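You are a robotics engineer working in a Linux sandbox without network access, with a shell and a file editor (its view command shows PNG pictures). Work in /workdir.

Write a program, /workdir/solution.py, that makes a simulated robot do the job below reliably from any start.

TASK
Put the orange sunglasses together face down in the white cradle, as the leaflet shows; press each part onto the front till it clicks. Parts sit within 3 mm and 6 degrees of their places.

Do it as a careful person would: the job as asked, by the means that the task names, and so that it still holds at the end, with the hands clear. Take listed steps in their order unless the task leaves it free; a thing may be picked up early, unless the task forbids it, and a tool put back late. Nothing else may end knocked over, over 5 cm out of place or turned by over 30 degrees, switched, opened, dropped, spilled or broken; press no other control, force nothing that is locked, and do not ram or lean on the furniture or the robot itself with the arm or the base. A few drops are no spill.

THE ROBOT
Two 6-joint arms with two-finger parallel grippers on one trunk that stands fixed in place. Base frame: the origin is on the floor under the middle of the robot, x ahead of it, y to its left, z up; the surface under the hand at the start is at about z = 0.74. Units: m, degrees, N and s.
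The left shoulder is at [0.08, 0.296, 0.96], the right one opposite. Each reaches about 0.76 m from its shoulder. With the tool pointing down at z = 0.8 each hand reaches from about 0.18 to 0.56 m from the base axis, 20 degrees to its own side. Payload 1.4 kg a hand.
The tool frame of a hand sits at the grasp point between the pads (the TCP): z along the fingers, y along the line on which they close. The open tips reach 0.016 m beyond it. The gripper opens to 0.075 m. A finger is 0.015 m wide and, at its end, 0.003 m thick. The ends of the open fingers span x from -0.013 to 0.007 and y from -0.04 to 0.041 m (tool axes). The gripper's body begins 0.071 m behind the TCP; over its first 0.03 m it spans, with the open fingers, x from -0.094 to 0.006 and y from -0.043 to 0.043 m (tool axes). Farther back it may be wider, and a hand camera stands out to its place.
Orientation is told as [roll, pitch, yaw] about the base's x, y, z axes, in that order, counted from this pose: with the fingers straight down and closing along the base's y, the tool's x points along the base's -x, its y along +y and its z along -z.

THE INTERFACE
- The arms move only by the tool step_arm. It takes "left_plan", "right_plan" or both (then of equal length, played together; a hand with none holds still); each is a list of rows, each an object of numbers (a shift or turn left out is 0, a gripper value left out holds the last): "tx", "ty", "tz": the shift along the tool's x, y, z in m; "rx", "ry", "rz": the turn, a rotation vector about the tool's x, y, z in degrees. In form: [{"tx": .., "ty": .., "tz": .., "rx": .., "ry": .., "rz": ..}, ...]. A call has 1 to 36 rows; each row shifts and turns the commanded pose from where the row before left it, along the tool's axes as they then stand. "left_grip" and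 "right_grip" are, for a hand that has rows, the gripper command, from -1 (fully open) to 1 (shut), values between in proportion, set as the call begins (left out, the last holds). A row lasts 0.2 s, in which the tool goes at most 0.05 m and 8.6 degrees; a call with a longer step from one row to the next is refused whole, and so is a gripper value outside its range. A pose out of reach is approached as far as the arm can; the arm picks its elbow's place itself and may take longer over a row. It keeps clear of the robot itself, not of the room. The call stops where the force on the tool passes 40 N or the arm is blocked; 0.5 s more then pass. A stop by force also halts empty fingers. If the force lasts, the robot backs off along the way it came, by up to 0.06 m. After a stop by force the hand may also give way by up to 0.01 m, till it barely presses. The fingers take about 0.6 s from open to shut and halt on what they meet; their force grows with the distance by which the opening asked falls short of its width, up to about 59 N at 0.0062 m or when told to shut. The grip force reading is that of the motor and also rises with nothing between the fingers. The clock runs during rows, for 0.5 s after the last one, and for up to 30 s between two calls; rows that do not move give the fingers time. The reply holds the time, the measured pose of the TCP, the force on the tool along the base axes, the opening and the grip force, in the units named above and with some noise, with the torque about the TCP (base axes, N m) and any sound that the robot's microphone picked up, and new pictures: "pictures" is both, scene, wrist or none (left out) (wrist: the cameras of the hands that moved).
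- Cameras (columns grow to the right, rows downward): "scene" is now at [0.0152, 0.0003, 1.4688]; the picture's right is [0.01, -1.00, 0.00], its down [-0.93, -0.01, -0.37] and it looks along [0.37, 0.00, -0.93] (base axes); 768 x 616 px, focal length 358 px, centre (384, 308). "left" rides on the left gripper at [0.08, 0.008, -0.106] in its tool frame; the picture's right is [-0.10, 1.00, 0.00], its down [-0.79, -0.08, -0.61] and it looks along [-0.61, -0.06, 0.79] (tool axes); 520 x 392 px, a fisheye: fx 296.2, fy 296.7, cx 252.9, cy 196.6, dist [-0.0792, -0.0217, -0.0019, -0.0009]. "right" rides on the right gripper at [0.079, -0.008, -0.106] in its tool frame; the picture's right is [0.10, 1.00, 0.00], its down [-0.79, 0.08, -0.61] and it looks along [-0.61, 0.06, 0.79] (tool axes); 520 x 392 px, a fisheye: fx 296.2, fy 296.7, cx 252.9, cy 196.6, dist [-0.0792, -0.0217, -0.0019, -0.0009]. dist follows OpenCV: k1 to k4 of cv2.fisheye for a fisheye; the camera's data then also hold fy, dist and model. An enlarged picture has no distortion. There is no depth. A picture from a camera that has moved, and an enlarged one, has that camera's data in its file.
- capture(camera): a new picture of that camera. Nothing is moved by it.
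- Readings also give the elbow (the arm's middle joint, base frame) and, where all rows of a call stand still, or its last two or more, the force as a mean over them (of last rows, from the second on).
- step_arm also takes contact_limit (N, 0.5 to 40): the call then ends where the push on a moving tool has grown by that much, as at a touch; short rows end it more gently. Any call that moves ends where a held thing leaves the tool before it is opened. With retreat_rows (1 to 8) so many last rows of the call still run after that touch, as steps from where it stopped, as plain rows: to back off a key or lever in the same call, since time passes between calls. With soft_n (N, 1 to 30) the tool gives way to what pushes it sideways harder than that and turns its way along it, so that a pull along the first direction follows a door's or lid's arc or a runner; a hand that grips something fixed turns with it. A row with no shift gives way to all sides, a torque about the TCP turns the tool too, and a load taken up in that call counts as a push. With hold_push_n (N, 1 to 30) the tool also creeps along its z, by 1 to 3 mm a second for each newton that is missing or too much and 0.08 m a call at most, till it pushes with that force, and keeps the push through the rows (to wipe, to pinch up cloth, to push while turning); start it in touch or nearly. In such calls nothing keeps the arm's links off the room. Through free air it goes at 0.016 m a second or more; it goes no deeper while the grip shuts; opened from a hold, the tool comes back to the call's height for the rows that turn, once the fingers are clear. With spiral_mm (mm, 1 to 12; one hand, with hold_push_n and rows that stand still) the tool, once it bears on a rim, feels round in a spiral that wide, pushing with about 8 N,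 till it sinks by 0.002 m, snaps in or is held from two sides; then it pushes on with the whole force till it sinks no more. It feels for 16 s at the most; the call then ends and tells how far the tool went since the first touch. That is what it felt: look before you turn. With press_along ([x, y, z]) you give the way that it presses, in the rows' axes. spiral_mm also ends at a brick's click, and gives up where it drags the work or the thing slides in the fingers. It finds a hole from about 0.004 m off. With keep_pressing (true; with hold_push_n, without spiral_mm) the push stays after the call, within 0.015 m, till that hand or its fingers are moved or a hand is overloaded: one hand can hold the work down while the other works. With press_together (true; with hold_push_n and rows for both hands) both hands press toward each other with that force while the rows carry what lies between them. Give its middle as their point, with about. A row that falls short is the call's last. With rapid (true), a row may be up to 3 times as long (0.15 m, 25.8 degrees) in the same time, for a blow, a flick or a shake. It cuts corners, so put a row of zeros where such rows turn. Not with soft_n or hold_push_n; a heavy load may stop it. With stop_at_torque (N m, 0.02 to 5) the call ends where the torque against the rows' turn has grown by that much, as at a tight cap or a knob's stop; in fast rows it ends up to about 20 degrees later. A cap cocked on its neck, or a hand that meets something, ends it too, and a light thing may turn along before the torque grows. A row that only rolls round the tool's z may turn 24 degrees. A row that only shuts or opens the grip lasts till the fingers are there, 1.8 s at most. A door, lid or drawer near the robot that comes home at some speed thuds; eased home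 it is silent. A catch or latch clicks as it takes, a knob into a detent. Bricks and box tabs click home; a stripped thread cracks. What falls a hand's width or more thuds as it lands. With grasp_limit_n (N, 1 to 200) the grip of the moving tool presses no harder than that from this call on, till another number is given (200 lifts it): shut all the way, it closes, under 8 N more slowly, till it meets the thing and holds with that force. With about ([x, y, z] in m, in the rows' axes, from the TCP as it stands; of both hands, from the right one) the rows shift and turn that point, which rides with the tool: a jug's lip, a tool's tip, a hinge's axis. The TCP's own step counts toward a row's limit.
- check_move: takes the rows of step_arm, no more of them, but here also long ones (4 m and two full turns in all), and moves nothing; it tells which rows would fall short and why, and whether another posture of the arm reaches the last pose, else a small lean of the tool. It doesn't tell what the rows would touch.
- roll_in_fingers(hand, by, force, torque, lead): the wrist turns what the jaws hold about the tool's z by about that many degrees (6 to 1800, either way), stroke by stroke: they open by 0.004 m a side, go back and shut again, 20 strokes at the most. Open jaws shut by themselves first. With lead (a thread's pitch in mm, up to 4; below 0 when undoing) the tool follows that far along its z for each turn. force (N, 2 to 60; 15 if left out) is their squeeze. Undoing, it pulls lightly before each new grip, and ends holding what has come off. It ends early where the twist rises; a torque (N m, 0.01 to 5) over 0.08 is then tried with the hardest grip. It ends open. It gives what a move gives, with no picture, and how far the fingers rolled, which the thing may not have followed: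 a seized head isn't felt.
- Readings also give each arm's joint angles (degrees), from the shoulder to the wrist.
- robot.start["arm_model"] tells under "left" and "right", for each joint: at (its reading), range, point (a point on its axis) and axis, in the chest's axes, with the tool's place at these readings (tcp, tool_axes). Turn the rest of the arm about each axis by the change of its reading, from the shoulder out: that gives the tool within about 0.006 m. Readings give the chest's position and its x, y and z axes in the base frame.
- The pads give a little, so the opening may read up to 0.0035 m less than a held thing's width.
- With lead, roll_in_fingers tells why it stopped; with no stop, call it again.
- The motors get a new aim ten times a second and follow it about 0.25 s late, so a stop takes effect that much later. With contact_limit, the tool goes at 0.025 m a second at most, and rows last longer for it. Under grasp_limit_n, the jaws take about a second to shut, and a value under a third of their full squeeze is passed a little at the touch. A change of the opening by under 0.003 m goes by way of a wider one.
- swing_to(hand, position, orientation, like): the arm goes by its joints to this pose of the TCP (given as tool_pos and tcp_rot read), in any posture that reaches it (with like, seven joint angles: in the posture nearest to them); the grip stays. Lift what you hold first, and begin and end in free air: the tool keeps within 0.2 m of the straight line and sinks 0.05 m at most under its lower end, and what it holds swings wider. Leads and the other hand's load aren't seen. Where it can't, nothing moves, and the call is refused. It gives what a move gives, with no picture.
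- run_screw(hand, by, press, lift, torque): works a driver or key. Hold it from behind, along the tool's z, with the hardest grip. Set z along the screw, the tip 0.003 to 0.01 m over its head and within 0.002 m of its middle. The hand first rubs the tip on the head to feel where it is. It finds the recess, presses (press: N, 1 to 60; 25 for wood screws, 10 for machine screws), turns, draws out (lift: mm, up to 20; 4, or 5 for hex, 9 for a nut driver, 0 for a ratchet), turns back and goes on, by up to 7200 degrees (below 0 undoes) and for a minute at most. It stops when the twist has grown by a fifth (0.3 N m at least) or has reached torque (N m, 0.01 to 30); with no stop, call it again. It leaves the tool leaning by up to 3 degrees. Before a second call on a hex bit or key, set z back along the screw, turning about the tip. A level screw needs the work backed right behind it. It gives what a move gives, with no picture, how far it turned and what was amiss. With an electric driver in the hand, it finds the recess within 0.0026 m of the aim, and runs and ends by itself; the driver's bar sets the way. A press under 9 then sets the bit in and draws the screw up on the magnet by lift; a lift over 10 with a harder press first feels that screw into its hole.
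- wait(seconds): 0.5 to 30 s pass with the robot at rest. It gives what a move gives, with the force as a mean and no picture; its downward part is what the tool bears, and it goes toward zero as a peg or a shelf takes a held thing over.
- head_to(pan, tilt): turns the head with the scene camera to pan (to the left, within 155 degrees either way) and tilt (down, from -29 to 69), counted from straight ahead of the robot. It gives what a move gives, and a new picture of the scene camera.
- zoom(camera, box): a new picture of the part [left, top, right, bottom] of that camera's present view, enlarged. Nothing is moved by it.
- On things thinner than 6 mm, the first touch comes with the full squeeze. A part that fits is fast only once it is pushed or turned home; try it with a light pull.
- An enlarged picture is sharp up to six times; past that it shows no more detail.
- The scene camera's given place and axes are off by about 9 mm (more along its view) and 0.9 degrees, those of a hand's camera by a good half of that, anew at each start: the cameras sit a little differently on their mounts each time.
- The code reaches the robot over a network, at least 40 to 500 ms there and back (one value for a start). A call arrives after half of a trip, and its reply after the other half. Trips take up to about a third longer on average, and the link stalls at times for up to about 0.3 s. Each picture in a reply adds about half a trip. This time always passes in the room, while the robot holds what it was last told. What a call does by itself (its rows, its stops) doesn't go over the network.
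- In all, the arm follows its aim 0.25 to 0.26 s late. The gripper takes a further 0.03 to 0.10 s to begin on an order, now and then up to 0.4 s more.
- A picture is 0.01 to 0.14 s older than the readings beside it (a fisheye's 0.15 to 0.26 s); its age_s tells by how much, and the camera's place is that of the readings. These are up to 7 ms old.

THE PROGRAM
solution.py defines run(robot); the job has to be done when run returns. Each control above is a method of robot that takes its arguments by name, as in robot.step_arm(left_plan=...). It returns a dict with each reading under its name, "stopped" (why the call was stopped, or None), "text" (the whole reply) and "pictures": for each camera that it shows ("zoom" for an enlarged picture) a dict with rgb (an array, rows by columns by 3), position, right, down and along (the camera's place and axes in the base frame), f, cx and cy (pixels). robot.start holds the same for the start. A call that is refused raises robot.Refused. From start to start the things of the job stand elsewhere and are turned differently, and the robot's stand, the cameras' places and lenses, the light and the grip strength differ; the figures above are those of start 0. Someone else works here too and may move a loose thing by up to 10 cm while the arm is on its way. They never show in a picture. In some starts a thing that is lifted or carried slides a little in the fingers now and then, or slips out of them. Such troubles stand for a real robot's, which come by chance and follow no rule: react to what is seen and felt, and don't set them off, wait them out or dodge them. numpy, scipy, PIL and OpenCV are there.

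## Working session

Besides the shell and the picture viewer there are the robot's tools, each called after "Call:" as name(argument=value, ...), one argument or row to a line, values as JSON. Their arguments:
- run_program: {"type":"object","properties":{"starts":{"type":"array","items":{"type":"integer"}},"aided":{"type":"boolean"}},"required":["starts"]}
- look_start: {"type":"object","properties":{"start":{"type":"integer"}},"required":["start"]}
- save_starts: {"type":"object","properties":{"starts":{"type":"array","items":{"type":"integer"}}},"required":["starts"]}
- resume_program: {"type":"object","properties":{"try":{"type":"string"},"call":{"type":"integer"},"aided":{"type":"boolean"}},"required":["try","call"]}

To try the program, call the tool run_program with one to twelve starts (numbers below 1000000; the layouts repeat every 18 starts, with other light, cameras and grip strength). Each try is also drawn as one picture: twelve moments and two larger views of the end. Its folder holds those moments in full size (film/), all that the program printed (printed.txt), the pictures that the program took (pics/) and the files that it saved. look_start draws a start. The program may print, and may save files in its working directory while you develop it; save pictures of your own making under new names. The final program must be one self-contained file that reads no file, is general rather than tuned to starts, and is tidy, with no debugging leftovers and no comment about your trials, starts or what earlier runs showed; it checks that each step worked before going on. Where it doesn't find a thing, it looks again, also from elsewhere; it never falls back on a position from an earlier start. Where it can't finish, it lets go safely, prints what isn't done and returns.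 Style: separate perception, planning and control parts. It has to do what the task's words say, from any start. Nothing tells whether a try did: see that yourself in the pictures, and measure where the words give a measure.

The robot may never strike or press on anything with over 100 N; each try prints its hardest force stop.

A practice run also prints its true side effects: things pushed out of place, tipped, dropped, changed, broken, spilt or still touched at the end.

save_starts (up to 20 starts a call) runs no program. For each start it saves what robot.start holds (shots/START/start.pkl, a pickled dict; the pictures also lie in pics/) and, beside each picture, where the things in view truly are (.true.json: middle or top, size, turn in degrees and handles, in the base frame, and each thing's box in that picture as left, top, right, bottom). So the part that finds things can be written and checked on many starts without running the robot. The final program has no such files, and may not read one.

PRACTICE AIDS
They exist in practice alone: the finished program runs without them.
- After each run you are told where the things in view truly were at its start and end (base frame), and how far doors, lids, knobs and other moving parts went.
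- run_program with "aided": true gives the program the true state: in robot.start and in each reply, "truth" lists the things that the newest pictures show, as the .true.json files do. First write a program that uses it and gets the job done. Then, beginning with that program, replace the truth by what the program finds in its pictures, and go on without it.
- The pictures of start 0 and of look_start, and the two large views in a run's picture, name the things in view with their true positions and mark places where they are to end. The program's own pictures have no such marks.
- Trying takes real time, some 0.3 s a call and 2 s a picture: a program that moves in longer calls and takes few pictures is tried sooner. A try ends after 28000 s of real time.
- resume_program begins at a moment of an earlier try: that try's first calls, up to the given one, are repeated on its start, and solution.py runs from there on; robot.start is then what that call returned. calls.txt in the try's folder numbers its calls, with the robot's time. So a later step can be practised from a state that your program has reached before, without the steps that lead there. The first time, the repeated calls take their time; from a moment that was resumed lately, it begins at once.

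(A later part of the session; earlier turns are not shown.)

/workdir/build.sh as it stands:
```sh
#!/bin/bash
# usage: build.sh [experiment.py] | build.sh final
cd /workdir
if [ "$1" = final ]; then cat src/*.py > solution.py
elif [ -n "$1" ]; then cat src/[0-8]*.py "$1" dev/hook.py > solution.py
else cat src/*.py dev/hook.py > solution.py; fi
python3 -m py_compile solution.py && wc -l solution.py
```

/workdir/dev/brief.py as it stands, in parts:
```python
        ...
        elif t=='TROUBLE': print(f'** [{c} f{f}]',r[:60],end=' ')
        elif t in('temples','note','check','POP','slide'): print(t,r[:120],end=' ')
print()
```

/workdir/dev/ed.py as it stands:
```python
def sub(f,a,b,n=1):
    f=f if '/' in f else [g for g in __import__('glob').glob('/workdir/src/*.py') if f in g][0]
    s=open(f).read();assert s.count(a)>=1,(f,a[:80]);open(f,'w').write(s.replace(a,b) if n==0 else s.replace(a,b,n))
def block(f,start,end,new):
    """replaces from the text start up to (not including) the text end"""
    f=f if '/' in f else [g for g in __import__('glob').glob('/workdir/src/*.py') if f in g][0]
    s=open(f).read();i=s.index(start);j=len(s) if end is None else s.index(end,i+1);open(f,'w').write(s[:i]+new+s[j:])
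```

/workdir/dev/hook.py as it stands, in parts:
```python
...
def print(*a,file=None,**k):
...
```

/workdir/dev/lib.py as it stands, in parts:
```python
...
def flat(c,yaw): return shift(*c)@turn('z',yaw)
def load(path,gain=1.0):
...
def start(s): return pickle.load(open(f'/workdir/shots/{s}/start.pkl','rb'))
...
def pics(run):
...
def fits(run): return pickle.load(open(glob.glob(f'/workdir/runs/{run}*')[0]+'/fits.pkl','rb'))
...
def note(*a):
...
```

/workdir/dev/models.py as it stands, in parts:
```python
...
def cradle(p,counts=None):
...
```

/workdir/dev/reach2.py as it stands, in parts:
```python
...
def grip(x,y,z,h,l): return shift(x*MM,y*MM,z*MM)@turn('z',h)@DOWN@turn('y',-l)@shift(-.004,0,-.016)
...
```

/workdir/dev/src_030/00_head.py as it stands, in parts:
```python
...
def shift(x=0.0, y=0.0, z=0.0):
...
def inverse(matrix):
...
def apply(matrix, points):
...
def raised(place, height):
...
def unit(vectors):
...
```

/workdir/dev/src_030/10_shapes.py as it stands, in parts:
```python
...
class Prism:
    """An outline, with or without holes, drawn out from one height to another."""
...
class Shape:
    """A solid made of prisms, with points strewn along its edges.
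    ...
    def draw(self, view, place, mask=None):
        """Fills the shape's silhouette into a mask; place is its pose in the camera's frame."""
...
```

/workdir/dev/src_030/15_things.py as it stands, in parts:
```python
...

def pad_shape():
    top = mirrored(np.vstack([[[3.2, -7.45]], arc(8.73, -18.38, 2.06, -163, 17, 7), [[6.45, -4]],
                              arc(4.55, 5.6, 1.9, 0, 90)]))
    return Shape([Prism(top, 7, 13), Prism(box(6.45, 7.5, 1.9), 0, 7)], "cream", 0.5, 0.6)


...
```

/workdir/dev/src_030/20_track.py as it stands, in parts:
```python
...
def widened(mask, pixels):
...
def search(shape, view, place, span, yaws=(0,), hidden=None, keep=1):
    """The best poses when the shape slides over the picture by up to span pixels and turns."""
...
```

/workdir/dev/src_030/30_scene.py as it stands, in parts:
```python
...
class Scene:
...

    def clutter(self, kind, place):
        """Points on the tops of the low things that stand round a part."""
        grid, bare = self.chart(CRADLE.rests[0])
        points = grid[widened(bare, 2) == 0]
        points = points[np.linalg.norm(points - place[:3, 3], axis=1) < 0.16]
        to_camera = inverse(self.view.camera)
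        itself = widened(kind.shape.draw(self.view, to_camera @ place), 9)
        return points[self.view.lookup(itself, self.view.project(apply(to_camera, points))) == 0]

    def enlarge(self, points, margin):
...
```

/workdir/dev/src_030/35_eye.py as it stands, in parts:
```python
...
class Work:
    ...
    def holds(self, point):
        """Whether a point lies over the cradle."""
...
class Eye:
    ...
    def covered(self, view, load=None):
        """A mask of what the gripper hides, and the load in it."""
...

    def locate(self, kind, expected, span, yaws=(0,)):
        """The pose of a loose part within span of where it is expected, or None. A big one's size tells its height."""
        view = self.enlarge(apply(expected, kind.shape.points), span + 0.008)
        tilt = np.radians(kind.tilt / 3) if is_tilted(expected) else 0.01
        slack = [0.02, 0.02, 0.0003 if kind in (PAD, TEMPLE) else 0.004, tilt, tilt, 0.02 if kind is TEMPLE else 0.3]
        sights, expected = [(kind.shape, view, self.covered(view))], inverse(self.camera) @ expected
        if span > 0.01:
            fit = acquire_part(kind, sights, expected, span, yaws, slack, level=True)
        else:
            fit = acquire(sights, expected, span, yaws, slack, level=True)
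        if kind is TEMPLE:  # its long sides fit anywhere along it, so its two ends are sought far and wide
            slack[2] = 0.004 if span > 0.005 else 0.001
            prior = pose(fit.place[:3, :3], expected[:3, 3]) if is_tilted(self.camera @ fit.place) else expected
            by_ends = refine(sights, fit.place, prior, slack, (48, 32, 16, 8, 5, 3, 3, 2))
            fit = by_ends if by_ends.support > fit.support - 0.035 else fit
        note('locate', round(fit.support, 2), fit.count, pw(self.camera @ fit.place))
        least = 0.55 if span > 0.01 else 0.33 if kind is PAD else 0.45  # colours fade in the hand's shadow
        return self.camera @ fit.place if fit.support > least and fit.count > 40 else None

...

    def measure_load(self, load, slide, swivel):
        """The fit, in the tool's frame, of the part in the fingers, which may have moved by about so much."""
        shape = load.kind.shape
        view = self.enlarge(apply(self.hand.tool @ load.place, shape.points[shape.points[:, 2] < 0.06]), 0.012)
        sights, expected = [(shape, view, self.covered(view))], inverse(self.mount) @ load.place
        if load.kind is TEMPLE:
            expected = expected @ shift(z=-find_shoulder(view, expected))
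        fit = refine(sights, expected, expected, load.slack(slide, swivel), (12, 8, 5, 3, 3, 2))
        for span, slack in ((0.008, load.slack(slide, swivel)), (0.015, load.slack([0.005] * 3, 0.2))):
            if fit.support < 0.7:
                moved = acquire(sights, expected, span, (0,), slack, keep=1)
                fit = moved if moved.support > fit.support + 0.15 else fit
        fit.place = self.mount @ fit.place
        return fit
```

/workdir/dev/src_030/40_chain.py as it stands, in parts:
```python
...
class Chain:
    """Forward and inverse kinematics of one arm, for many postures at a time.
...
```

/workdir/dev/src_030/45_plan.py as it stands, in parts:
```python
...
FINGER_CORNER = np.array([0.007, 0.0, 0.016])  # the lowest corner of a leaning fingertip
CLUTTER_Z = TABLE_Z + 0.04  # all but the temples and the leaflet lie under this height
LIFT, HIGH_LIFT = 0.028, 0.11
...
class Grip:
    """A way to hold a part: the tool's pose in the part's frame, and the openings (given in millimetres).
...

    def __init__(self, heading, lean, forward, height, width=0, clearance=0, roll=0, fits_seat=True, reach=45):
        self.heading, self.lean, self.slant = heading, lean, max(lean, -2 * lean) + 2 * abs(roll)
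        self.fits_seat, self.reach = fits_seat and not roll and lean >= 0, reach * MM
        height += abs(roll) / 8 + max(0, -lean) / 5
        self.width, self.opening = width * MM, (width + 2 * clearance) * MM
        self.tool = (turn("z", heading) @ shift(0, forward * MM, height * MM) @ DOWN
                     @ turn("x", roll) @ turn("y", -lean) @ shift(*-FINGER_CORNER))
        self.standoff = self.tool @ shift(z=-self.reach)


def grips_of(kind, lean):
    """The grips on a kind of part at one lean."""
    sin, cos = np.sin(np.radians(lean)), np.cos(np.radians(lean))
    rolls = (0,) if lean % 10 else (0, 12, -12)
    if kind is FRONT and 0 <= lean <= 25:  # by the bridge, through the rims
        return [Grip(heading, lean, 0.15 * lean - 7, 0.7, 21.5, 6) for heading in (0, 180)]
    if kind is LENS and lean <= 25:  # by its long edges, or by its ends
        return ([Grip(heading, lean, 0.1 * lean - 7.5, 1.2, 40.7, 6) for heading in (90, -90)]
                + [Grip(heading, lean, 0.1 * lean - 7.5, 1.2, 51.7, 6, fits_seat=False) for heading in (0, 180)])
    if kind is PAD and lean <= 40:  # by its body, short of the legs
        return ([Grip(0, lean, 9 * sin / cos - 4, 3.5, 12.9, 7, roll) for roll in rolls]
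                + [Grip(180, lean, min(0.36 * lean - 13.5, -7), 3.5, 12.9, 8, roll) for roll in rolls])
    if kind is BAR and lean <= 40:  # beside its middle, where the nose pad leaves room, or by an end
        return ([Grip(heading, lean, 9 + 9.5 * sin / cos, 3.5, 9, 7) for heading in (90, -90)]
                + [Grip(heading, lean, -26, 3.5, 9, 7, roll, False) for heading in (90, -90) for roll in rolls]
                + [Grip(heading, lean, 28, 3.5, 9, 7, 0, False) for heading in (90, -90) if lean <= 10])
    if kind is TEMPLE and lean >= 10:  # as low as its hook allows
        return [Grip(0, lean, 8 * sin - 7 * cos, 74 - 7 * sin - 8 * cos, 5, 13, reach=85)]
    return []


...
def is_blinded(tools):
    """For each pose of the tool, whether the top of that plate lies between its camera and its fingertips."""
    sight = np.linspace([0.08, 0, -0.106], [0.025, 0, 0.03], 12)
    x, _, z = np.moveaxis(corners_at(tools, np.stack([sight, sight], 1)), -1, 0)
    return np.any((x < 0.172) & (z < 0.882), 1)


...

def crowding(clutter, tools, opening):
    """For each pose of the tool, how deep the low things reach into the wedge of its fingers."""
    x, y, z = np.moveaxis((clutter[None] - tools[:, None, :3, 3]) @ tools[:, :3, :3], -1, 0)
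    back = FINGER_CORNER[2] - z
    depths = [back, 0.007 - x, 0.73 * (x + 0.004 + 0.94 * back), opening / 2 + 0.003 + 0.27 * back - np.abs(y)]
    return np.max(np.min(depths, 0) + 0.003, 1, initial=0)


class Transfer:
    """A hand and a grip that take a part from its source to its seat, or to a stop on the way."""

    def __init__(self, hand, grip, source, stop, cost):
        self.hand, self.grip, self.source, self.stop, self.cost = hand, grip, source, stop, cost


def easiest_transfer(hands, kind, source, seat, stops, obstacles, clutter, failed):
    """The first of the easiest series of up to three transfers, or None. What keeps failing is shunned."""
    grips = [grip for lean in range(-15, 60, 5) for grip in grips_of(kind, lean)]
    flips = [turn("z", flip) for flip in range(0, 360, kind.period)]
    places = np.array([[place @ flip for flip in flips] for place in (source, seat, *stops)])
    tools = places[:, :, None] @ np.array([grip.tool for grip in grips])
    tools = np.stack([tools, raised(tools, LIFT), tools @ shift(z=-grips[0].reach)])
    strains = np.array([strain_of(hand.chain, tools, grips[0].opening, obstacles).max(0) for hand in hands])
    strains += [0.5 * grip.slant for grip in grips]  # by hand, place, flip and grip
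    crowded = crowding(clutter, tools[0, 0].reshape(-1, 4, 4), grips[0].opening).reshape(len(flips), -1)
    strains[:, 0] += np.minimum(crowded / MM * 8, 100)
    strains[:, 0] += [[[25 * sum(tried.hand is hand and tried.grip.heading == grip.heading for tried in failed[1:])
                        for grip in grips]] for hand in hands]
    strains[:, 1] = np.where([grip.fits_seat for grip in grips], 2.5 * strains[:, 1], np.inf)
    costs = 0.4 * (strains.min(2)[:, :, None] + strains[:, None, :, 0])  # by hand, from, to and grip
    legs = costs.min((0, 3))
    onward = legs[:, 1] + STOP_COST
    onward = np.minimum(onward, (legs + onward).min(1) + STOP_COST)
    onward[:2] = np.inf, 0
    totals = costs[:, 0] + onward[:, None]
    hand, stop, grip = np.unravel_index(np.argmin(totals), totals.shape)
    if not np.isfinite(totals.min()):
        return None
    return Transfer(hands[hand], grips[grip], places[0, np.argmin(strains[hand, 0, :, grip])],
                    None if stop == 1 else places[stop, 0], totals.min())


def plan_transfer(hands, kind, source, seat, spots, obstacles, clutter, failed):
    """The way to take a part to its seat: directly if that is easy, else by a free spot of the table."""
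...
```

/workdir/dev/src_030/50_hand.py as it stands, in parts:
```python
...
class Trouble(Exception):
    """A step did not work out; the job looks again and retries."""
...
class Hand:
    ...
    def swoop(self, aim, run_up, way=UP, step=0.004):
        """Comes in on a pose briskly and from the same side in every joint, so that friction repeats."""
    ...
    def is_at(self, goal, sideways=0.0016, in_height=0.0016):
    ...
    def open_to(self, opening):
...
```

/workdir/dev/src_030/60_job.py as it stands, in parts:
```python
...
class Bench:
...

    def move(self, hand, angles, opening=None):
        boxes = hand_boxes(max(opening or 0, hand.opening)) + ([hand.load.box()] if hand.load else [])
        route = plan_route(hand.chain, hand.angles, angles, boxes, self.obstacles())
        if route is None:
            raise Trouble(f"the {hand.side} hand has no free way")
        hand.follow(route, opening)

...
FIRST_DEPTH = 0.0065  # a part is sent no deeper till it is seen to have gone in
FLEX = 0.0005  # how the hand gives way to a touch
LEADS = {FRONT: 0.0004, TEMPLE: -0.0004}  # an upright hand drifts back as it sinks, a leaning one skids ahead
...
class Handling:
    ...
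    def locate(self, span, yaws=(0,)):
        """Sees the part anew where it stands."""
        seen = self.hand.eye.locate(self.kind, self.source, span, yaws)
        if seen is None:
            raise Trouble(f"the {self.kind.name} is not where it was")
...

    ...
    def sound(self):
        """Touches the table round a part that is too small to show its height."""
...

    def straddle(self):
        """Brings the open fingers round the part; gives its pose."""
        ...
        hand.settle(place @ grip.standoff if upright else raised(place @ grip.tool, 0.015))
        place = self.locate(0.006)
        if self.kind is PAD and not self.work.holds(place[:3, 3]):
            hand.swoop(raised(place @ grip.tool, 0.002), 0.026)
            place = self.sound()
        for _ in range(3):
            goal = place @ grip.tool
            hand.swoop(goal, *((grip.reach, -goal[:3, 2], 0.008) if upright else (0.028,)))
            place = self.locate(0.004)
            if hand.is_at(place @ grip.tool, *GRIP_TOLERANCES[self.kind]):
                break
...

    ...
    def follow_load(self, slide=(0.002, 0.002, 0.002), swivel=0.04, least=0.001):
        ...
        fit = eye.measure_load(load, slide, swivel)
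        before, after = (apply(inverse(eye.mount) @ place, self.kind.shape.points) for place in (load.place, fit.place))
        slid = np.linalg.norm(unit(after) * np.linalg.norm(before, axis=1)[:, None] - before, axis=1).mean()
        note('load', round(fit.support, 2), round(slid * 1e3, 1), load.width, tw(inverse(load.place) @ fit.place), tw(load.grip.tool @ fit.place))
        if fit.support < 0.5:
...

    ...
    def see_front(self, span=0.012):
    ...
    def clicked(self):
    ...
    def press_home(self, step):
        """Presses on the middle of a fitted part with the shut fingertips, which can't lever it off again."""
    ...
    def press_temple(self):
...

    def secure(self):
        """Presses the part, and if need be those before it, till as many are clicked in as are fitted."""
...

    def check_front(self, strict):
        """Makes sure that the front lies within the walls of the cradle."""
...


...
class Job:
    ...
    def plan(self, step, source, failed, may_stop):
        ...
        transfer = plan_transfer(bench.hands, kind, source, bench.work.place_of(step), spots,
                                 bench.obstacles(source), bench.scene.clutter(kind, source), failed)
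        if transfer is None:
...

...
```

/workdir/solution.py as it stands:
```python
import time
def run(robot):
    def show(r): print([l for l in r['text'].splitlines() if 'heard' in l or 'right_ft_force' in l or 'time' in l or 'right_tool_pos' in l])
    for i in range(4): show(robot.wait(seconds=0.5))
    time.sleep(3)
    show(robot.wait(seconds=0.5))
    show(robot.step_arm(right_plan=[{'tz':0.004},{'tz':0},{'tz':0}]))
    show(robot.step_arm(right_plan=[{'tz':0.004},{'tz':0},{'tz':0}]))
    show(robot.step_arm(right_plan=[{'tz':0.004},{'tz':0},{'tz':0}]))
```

```bash
cd /workdir && cat > /tmp/e5.py <<'E'
exec(open('/workdir/dev/ed.py').read())
# ---- the cradle's top: hides low things and is in the way of fingers
sub('15_things','''def pad_shape():''','''def cradle_top():
    return Shape([Prism(box(87.9, 42.9, 7.9, 0, 3.1), 0, WALL_Z)], "white", spacing=2, lids_only=True)


def pad_shape():''')
sub('35_eye','''    def locate(self, kind, expected, span, yaws=(0,)):
        """The pose of a loose part within span of where it is expected, or None. A big one's size tells its height."""
        view = self.enlarge(apply(expected, kind.shape.points), span + 0.008)
''','''    def locate(self, kind, expected, cradle, span, yaws=(0,)):
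        """The pose of a part within span of where it is expected, or None. A big one's size tells its height."""
        points = apply(expected, kind.shape.points)
        view = self.enlarge(points, span + 0.008)
        hidden = self.covered(view)
        if points[:, 2].max() < cradle[2, 3]:
            hidden |= widened(cradle_top().draw(view, inverse(self.camera) @ cradle), view.focal / 100)
''')
sub('35_eye','''[(kind.shape, view, self.covered(view))], inverse(self.camera) @ expected''','''[(kind.shape, view, hidden)], inverse(self.camera) @ expected''')
sub('35_eye','''        least = 0.55 if span > 0.01 else 0.33 if kind is PAD else 0.45  # colours fade in the hand's shadow
''','''        least = (0.55 if span > 0.01 else 0.45) - 0.11 * (kind is PAD)  # colours fade in the hand's shadow
''')
sub('35_eye','''    def measure_load(self''','''    def apart(self, kind, first, second):
        """How far apart two poses of a thing, given in the tool's frame, look across the line of sight."""
        first, second = (apply(inverse(self.mount) @ place, kind.shape.points) for place in (first, second))
        return np.linalg.norm(unit(second) * np.linalg.norm(first, axis=1)[:, None] - first, axis=1).mean()

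    def measure_load(self''')
sub('60_job','''        before, after = (apply(inverse(eye.mount) @ place, self.kind.shape.points) for place in (load.place, fit.place))
        slid = np.linalg.norm(unit(after) * np.linalg.norm(before, axis=1)[:, None] - before, axis=1).mean()
''','''        slid = eye.apart(self.kind, load.place, fit.place)
''')
sub('60_job','self.hand.eye.locate(self.kind, self.source, span, yaws)','self.hand.eye.locate(self.kind, self.source, self.work.cradle, span, yaws)')
sub('60_job','''    def move(self, hand, angles''','''    def clutter(self, kind, place):
        """Points on the tops of the low things round a part: what the head sees, and the cradle's edge."""
        seen = self.scene.clutter(kind, place)
        return seen if self.work.holds(place[:3, 3]) else np.vstack([seen, apply(self.work.cradle, cradle_top().points)])

    def move(self, hand, angles''')
sub('60_job','bench.scene.clutter(kind, source), failed)','bench.clutter(kind, source), failed)')
sub('45_plan','''    if kind is PAD and lean <= 40:  # by its body, short of the legs
        return ([Grip(0, lean, 9 * sin / cos - 4, 3.5, 12.9, 7, roll) for roll in rolls]
                + [Grip(180, lean, min(0.36 * lean - 13.5, -7), 3.5, 12.9, 8, roll) for roll in rolls])''',
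'''    if kind is PAD and lean <= 40:  # by its body, short of the legs, or by the ends of these
        return ([Grip(0, lean, 9 * sin / cos - 4, 3.5, 12.9, 7, roll) for roll in rolls]
                + [Grip(180, lean, min(0.36 * lean - 13.5, -7), 3.5, 12.9, 8, roll) for roll in rolls]
                + [Grip(heading, lean, 7 * sin / cos + forward, 3.5, 21.6, 6, 0, False, slant=12)
                   for heading, forward in ((0, -25.5), (180, 11.5)) if lean >= 0])''')
sub('45_plan','''roll=0, fits_seat=True, reach=45):
        self.heading, self.lean, self.slant = heading, lean, max(lean, -2 * lean) + 2 * abs(roll)
''','''roll=0, fits_seat=True, reach=45, slant=0):
        self.heading, self.lean, self.slant = heading, lean, slant + max(lean, -2 * lean) + 2 * abs(roll)
''')
block('45_plan','def crowding(','class Transfer:','''def crowding(clutter, tools, openings):
    """For each pose of the tool, how deep the low things reach into the wedge of its fingers or its line of sight."""
    local = (clutter - tools[..., None, :3, 3]) @ tools[..., :3, :3]
    x, y, z = np.moveaxis(local, -1, 0)
    back = FINGER_CORNER[2] - z
    depths = [back, 0.007 - x, 0.73 * (x + 0.004 + 0.94 * back), openings[:, None] / 2 + 0.003 + 0.27 * back - np.abs(y)]
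    off_sight = np.linalg.norm(np.cross(local - [0, 0, 0.01], unit(CAMERA - [0, 0, 0.01])), axis=-1)
    return np.max(np.maximum(np.min(depths, 0) + 0.003, (0.005 - off_sight) / 2), -1, initial=0)


''')
sub('45_plan','''CLUTTER_Z =''','''CAMERA = np.array([0.08, 0.0, -0.106])  # roughly, in the tool's frame
CLUTTER_Z =''')
sub('45_plan','np.linspace([0.08, 0, -0.106], [0.025','np.linspace(CAMERA, [0.025')
sub('45_plan','''    crowded = crowding(clutter, tools[0, 0].reshape(-1, 4, 4), grips[0].opening).reshape(len(flips), -1)
''','''    crowded = crowding(clutter, tools[0, 0], np.array([grip.opening for grip in grips]))
''')
sub('45_plan','''tried.hand is hand and tried.grip.heading == grip.heading for tried in failed[1:])''','''tried.hand is hand and tried.grip.is_like(grip) for tried in failed[1:])''')
sub('45_plan','''shift(z=-self.reach)
''','''shift(z=-self.reach)

    def is_like(self, other):
        return (self.heading, self.width) == (other.heading, other.width)
''')
# ---- fingers that land on something
block('60_job','''        place = self.locate(0.006)
        if self.kind is PAD''','''            if hand.is_at(place @ grip.tool''','''        place = self.locate(0.006)
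        if self.kind is PAD and not self.work.holds(place[:3, 3]):
            self.close_in(raised(place @ grip.tool, 0.002))
            place = self.sound()
        for _ in range(3):
            self.close_in(place @ grip.tool)
            place = self.locate(0.004)
''')
sub('60_job','''    def straddle(self):''','''    def close_in(self, goal):
        """Comes in on a pose round the part: from above, or along the fingers if it is a temple."""
        self.hand.swoop(goal, *((self.grip.reach, -goal[:3, 2], 0.008) if self.kind is TEMPLE else (0.028,)))
        if self.hand.lag > BLOCKED_LAG:
            raise Trouble(f"something keeps the fingers from the {self.kind.name}")

    def straddle(self):''')
sub('60_job','''FLEX = 0.0005''','''BLOCKED_LAG = 0.009  # fingers that stop so far short stand on something
FLEX = 0.0005''')
# ---- a click that went unheard
block('60_job','    def secure(self):','    def check_front(','''    def sits_home(self):
        """Whether the part is seen to lie in its seat."""
        hand = self.hand
        hand.open_to(max(self.grip.opening, 0.04))
        self.see_front()
        seen = hand.eye.locate(self.kind, self.seat, self.work.cradle, 0.004)
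        apart = np.inf if seen is None else hand.eye.apart(self.kind, *(inverse(hand.tool) @ [self.seat, seen]))
        note('home', round(apart * 1e3, 1))
        return apart < max(0.001, 0.3 * self.step.depth)

    def secure(self):
        """Presses the part till it clicks, and then the others again if one of them has popped out.

        What clicks between two calls is not heard: a part that lies in its seat and takes the full pressure is in.
        """
        robot = self.hand.robot
        for _ in range(2):
            if not self.clicked():
                self.press_temple() if self.kind is TEMPLE else self.press_home(self.step)
        with suppress(Trouble): self.sits_home()  # DEV
        if not self.clicked():
            if not self.sits_home():
                raise Trouble(f"the {self.step.name} didn't click")
            robot.clicks += 1
        fitted = [self.step] + self.work.done[:0:-1]
        for step in fitted * (self.kind is not TEMPLE):
            if robot.fastened < len(fitted):
                self.press_home(step)

''')
E
python3 /tmp/e5.py && sed -i "s/elif t in('temples',/elif t=='home': print('H'+r,end=' ')\n        elif t in('temples',/" dev/brief.py && ./build.sh && cat > dev/t25.py <<'E'
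exec(open('/workdir/dev/lib.py').read())
F=fits('031_start52');P=pics('031_start52')
class H:
    def __init__(s,st,side): s.side=side;s.chain=Chain(st,side)
st=start(16);hands=[H(st,'left'),H(st,'right')]
import re
l=[x for x in open('/workdir/runs/031_start52/log.txt') if 'cradle' in x][0];print(l)
x,y,z,yaw=map(float,re.search(r'\(([-\d.]+),([-\d.]+),([-\d.]+) yaw ([-\d.]+)',l).groups())
cr=flat([x/1e3,y/1e3,z/1e3],yaw);src=flat([.4611,.146,.74],61.8)
cl=apply(cr,cradle_top().points)
for lean in (0,10,20,30):
  for g in grips_of(PAD,lean):
    print(lean,g.heading,g.width,g.slant,np.round(crowding(cl,(src@g.tool)[None],np.array([g.opening]))*1e3,1))
tr=plan_transfer(hands,PAD,src,cr@STEPS[3].seat,[np.array([.29,.15,.74]),np.array([.29,.05,.74])],np.zeros((0,3)),cl,[])
print(tr.hand.side,tr.grip.lean,tr.grip.heading,tr.grip.width,tr.cost)
E
python3 dev/t25.py
```

```text
2166 solution.py
[7 f3 p4] cradle (402.1,100.0,762.0 yaw -89.3 tilt 0.0)

0 0 0.0129 0 [14.7]
0 0 0.0129 24 [15.8]
0 0 0.0129 24 [11.7]
0 180 0.0129 0 [9.6]
0 180 0.0129 24 [7.7]
0 180 0.0129 24 [11.5]
0 0 0.0216 12 [4.3]
0 180 0.0216 12 [0.]
10 0 0.0129 10 [12.3]
10 0 0.0129 34 [14.2]
10 0 0.0129 34 [9.2]
10 180 0.0129 10 [9.5]
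10 180 0.0129 34 [7.1]
10 180 0.0129 34 [11.5]
10 0 0.0216 22 [1.]
10 180 0.0216 22 [0.]
20 0 0.0129 20 [10.3]
20 0 0.0129 44 [12.6]
20 0 0.0129 44 [7.8]
20 180 0.0129 20 [10.1]
20 180 0.0129 44 [7.1]
20 180 0.0129 44 [11.6]
20 0 0.0216 32 [0.]
20 180 0.0216 32 [0.]
30 0 0.0129 30 [9.2]
30 0 0.0129 54 [11.]
30 0 0.0129 54 [6.4]
30 180 0.0129 30 [11.7]
30 180 0.0129 54 [8.8]
30 180 0.0129 54 [14.]
30 0 0.0216 42 [0.]
30 180 0.0216 42 [0.5]
left 0 180 0.0216 22.943727905068133
```

Call:
run_program(
  starts=[70,55,56,59,60,62,63,64],
)

```text
start 70: the program ran to its end; ended at 767 s after 388 calls; force stops 0; side effects: none; picture: runs/035_start70/film.png
truly, at the start (base frame, m): frame front middle [0.507, 0.356, 0.771], turned -59.0 degrees; sun lens middle [0.325, 0.368, 0.766], turned -111.0 degrees; sun lens middle [0.292, 0.284, 0.766], turned -111.0 degrees; nose pad middle [0.473, 0.143, 0.746], turned 61.0 degrees; brow bar middle [0.302, 0.058, 0.746], turned -105.0 degrees; temple arm middle [0.34, -0.064, 0.82], turned -53.0 degrees; temple arm middle [0.376, -0.112, 0.82], turned -53.0 degrees; lens holder middle [0.308, 0.326, 0.752], turned -111.0 degrees; frame rest middle [0.505, 0.354, 0.752], turned -59.0 degrees; temple holder middle [0.365, -0.083, 0.75], turned -53.0 degrees
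truly, at the end (base frame, m): frame front middle [0.41, 0.1, 0.769], turned -89.0 degrees; sun lens middle [0.408, 0.066, 0.767], turned 90.0 degrees; sun lens middle [0.407, 0.135, 0.767], turned 89.0 degrees; nose pad middle [0.413, 0.1, 0.773], turned -89.0 degrees; brow bar middle [0.433, 0.1, 0.773], turned -89.0 degrees; temple arm middle [0.413, 0.168, 0.836], turned -89.0 degrees; temple arm middle [0.414, 0.033, 0.836], turned -90.0 degrees; lens holder middle [0.308, 0.326, 0.752], turned -111.0 degrees; frame rest middle [0.505, 0.354, 0.752], turned -59.0 degrees; head block middle [0.367, 0.85, 0.766], turned -90.0 degrees

start 55: the program ran to its end; ended at 357 s after 162 calls; force stops 0; side effects: none; picture: runs/035_start55/film.png
truly, at the start (base frame, m): frame front middle [0.438, 0.137, 0.771], turned -70.0 degrees; sun lens middle [0.233, 0.176, 0.766], turned -97.0 degrees; sun lens middle [0.222, 0.087, 0.766], turned -97.0 degrees; nose pad middle [0.359, -0.325, 0.746], turned 134.0 degrees; brow bar middle [0.248, -0.066, 0.746], turned -55.0 degrees; temple arm middle [0.453, -0.165, 0.82], turned -82.0 degrees; temple arm middle [0.461, -0.224, 0.82], turned -82.0 degrees; lens holder middle [0.227, 0.132, 0.752], turned -97.0 degrees; frame rest middle [0.435, 0.136, 0.752], turned -70.0 degrees; leaflet middle [0.671, -0.031, 0.873], turned -85.0 degrees; temple holder middle [0.466, -0.193, 0.75], turned -82.0 degrees
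truly, at the end (base frame, m): frame front middle [0.36, -0.051, 0.769], turned -90.0 degrees; sun lens middle [0.357, -0.085, 0.767], turned -90.0 degrees; sun lens middle [0.222, 0.087, 0.766], turned -97.0 degrees; nose pad middle [0.359, -0.325, 0.746], turned 134.0 degrees; brow bar middle [0.248, -0.066, 0.746], turned -55.0 degrees; temple arm middle [0.453, -0.165, 0.82], turned -82.0 degrees; temple arm middle [0.461, -0.224, 0.82], turned -82.0 degrees; temple bar middle [0.385, 0.68, 0.748], turned -90.0 degrees; temple bar middle [0.439, 0.68, 0.748], turned -90.0 degrees; temple bar middle [0.493, 0.68, 0.748], turned -90.0 degrees; lens holder middle [0.227, 0.132, 0.752], turned -97.0 degrees; temple holder middle [0.466, -0.193, 0.75], turned -82.0 degrees

start 56: the program ran to its end; ended at 694 s after 329 calls; force stops 0; side effects: none; picture: runs/035_start56/film.png
truly, at the start (base frame, m): frame front middle [0.532, 0.232, 0.771], turned -104.0 degrees; sun lens middle [0.298, 0.231, 0.766], turned -73.0 degrees; sun lens middle [0.324, 0.145, 0.766], turned -73.0 degrees; nose pad middle [0.314, -0.27, 0.746], turned -41.0 degrees; brow bar middle [0.466, -0.303, 0.746], turned -3.0 degrees; temple arm middle [0.536, -0.155, 0.82], turned -97.0 degrees; temple arm middle [0.529, -0.214, 0.82], turned -97.0 degrees; lens holder middle [0.311, 0.188, 0.752], turned -73.0 degrees; temple holder middle [0.542, -0.185, 0.75], turned -97.0 degrees; head block middle [0.417, 0.75, 0.766], turned -90.0 degrees; frame rest middle [0.529, 0.233, 0.752], turned -104.0 degrees; temple bar middle [0.485, 0.73, 0.748], turned -90.0 degrees
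truly, at the end (base frame, m): frame front middle [0.461, 0.001, 0.769], turned -90.0 degrees; sun lens middle [0.458, -0.034, 0.767], turned -89.0 degrees; sun lens middle [0.457, 0.035, 0.767], turned -90.0 degrees; nose pad middle [0.463, 0.001, 0.773], turned -90.0 degrees; brow bar middle [0.484, 0.001, 0.773], turned 90.0 degrees; temple arm middle [0.463, 0.068, 0.836], turned -90.0 degrees; temple arm middle [0.464, -0.067, 0.836], turned -90.0 degrees; head block middle [0.417, 0.75, 0.766], turned -90.0 degrees; lens holder middle [0.311, 0.188, 0.752], turned -73.0 degrees; temple bar middle [0.485, 0.73, 0.748], turned -90.0 degrees; temple bar middle [0.539, 0.73, 0.748], turned -90.0 degrees

start 59: the program ran to its end; ended at 670 s after 327 calls; force stops 0; side effects: none; picture: runs/035_start59/film.png
truly, at the start (base frame, m): frame front middle [0.469, 0.292, 0.771], turned -99.0 degrees; sun lens middle [0.366, 0.344, 0.766], turned -104.0 degrees; sun lens middle [0.344, 0.256, 0.766], turned -104.0 degrees; nose pad middle [0.298, -0.045, 0.746], turned 24.0 degrees; brow bar middle [0.446, -0.308, 0.746], turned 77.0 degrees; temple arm middle [0.383, -0.144, 0.82], turned -60.0 degrees; temple arm middle [0.414, -0.195, 0.82], turned -60.0 degrees; temple holder middle [0.406, -0.165, 0.75], turned -60.0 degrees; lens holder middle [0.355, 0.3, 0.752], turned -104.0 degrees; frame rest middle [0.466, 0.293, 0.752], turned -99.0 degrees; head block middle [0.367, 0.8, 0.766], turned -90.0 degrees
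truly, at the end (base frame, m): frame front middle [0.41, 0.051, 0.769], turned -90.0 degrees; sun lens middle [0.407, 0.016, 0.767], turned 90.0 degrees; sun lens middle [0.407, 0.085, 0.767], turned 90.0 degrees; nose pad middle [0.412, 0.051, 0.773], turned -89.0 degrees; brow bar middle [0.433, 0.051, 0.773], turned 90.0 degrees; temple arm middle [0.413, 0.119, 0.836], turned -91.0 degrees; temple arm middle [0.413, -0.016, 0.836], turned -90.0 degrees; lens holder middle [0.355, 0.3, 0.752], turned -104.0 degrees; frame rest middle [0.466, 0.293, 0.752], turned -99.0 degrees; temple bar middle [0.435, 0.78, 0.748], turned -90.0 degrees; temple holder middle [0.406, -0.165, 0.75], turned -60.0 degrees; temple bar middle [0.489, 0.78, 0.748], turned -90.0 degrees; tier beam middle [0.312, 0.879, 0.752], turned -90.0 degrees

start 60: the program ran to its end; ended at 966 s after 396 calls; force stops 0; side effects: none; picture: runs/035_start60/film.png
truly, at the start (base frame, m): frame front middle [0.555, 0.397, 0.771], turned -108.0 degrees; sun lens middle [0.374, 0.441, 0.766], turned -57.0 degrees; sun lens middle [0.424, 0.366, 0.766], turned -57.0 degrees; nose pad middle [0.398, -0.165, 0.746], turned -68.0 degrees; brow bar middle [0.488, 0.063, 0.746], turned -127.0 degrees; temple arm middle [0.463, -0.025, 0.82], turned -79.0 degrees; temple arm middle [0.474, -0.084, 0.82], turned -79.0 degrees; lens holder middle [0.399, 0.403, 0.752], turned -57.0 degrees; frame rest middle [0.552, 0.398, 0.752], turned -108.0 degrees; temple holder middle [0.477, -0.053, 0.75], turned -79.0 degrees
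truly, at the end (base frame, m): frame front middle [0.41, 0.149, 0.769], turned -90.0 degrees; sun lens middle [0.408, 0.115, 0.767], turned -90.0 degrees; sun lens middle [0.407, 0.184, 0.767], turned 90.0 degrees; nose pad middle [0.413, 0.15, 0.773], turned -90.0 degrees; brow bar middle [0.433, 0.15, 0.773], turned 90.0 degrees; temple arm middle [0.413, 0.217, 0.836], turned -89.0 degrees; temple arm middle [0.414, 0.082, 0.836], turned -90.0 degrees; lens holder middle [0.399, 0.403, 0.752], turned -57.0 degrees; frame rest middle [0.552, 0.398, 0.752], turned -108.0 degrees

start 62: the program ran to its end; ended at 718 s after 340 calls; force stops 0; side effects: none; picture: runs/035_start62/film.png
truly, at the start (base frame, m): frame front middle [0.44, 0.28, 0.771], turned -104.0 degrees; sun lens middle [0.229, 0.324, 0.766], turned -82.0 degrees; sun lens middle [0.241, 0.235, 0.766], turned -82.0 degrees; nose pad middle [0.448, 0.031, 0.746], turned -121.0 degrees; brow bar middle [0.285, -0.198, 0.746], turned 151.0 degrees; temple arm middle [0.419, -0.188, 0.82], turned -82.0 degrees; temple arm middle [0.427, -0.248, 0.82], turned -82.0 degrees; lens holder middle [0.235, 0.279, 0.752], turned -82.0 degrees; frame rest middle [0.437, 0.281, 0.752], turned -104.0 degrees; temple holder middle [0.432, -0.217, 0.75], turned -82.0 degrees; leaflet middle [0.661, 0.079, 0.873], turned -85.0 degrees
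truly, at the end (base frame, m): frame front middle [0.36, 0.05, 0.769], turned -90.0 degrees; sun lens middle [0.357, 0.015, 0.767], turned -86.0 degrees; sun lens middle [0.357, 0.084, 0.767], turned -90.0 degrees; nose pad middle [0.362, 0.05, 0.773], turned -90.0 degrees; brow bar middle [0.383, 0.049, 0.773], turned -90.0 degrees; temple arm middle [0.363, 0.117, 0.836], turned -90.0 degrees; temple arm middle [0.363, -0.018, 0.836], turned -90.0 degrees; lens holder middle [0.235, 0.279, 0.752], turned -82.0 degrees; frame rest middle [0.437, 0.281, 0.752], turned -104.0 degrees; temple bar middle [0.385, 0.78, 0.748], turned -90.0 degrees; temple holder middle [0.432, -0.217, 0.75], turned -82.0 degrees; temple bar middle [0.439, 0.78, 0.748], turned -90.0 degrees; temple bar middle [0.493, 0.78, 0.748], turned -90.0 degrees

start 63: the program ran to its end; ended at 756 s after 344 calls; force stops 0; side effects: none; picture: runs/035_start63/film.png
truly, at the start (base frame, m): frame front middle [0.422, 0.308, 0.771], turned -87.0 degrees; sun lens middle [0.226, 0.322, 0.766], turned -95.0 degrees; sun lens middle [0.219, 0.233, 0.766], turned -95.0 degrees; nose pad middle [0.211, -0.074, 0.746], turned -67.0 degrees; brow bar middle [0.446, -0.024, 0.746], turned 48.0 degrees; temple arm middle [0.304, -0.175, 0.82], turned -96.0 degrees; temple arm middle [0.298, -0.235, 0.82], turned -96.0 degrees; frame rest middle [0.419, 0.307, 0.752], turned -87.0 degrees; temple holder middle [0.31, -0.206, 0.75], turned -96.0 degrees; lens holder middle [0.222, 0.277, 0.752], turned -95.0 degrees; leaflet middle [0.598, 0.051, 0.873], turned -89.0 degrees
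truly, at the end (base frame, m): frame front middle [0.359, 0.05, 0.769], turned -90.0 degrees; sun lens middle [0.356, 0.016, 0.767], turned -90.0 degrees; sun lens middle [0.357, 0.085, 0.767], turned 89.0 degrees; nose pad middle [0.362, 0.05, 0.773], turned -90.0 degrees; brow bar middle [0.382, 0.05, 0.773], turned 90.0 degrees; temple arm middle [0.363, 0.118, 0.836], turned -91.0 degrees; temple arm middle [0.362, -0.017, 0.836], turned -90.0 degrees; lens holder middle [0.222, 0.277, 0.752], turned -95.0 degrees; frame rest middle [0.419, 0.307, 0.752], turned -87.0 degrees; temple holder middle [0.31, -0.206, 0.75], turned -96.0 degrees; temple bar middle [0.385, 0.78, 0.748], turned -90.0 degrees

start 64: the program ran to its end; ended at 526 s after 395 calls; force stops 0; side effects: none; picture: runs/035_start64/film.png
truly, at the start (base frame, m): frame front middle [0.578, 0.262, 0.771], turned -72.0 degrees; sun lens middle [0.434, 0.251, 0.766], turned -76.0 degrees; sun lens middle [0.455, 0.164, 0.766], turned -76.0 degrees; nose pad middle [0.495, -0.347, 0.746], turned 16.0 degrees; brow bar middle [0.383, -0.209, 0.746], turned -134.0 degrees; temple arm middle [0.602, -0.173, 0.82], turned -84.0 degrees; temple arm middle [0.609, -0.233, 0.82], turned -84.0 degrees; lens holder middle [0.445, 0.207, 0.752], turned -76.0 degrees; head block middle [0.467, 0.75, 0.766], turned -90.0 degrees; frame rest middle [0.575, 0.261, 0.752], turned -72.0 degrees; temple bar middle [0.535, 0.73, 0.748], turned -90.0 degrees
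truly, at the end (base frame, m): frame front middle [0.51, 0.001, 0.769], turned -90.0 degrees; sun lens middle [0.507, -0.034, 0.767], turned -90.0 degrees; sun lens middle [0.507, 0.035, 0.767], turned -90.0 degrees; nose pad middle [0.562, -0.1, 0.746], turned -48.0 degrees; brow bar middle [0.383, -0.209, 0.746], turned -134.0 degrees; temple arm middle [0.602, -0.173, 0.82], turned -84.0 degrees; temple arm middle [0.609, -0.233, 0.82], turned -84.0 degrees; head block middle [0.467, 0.75, 0.766], turned -90.0 degrees; lens holder middle [0.445, 0.207, 0.752], turned -76.0 degrees; tier beam middle [0.412, 0.829, 0.752], turned -90.0 degrees; temple bar middle [0.535, 0.73, 0.748], turned -90.0 degrees
```

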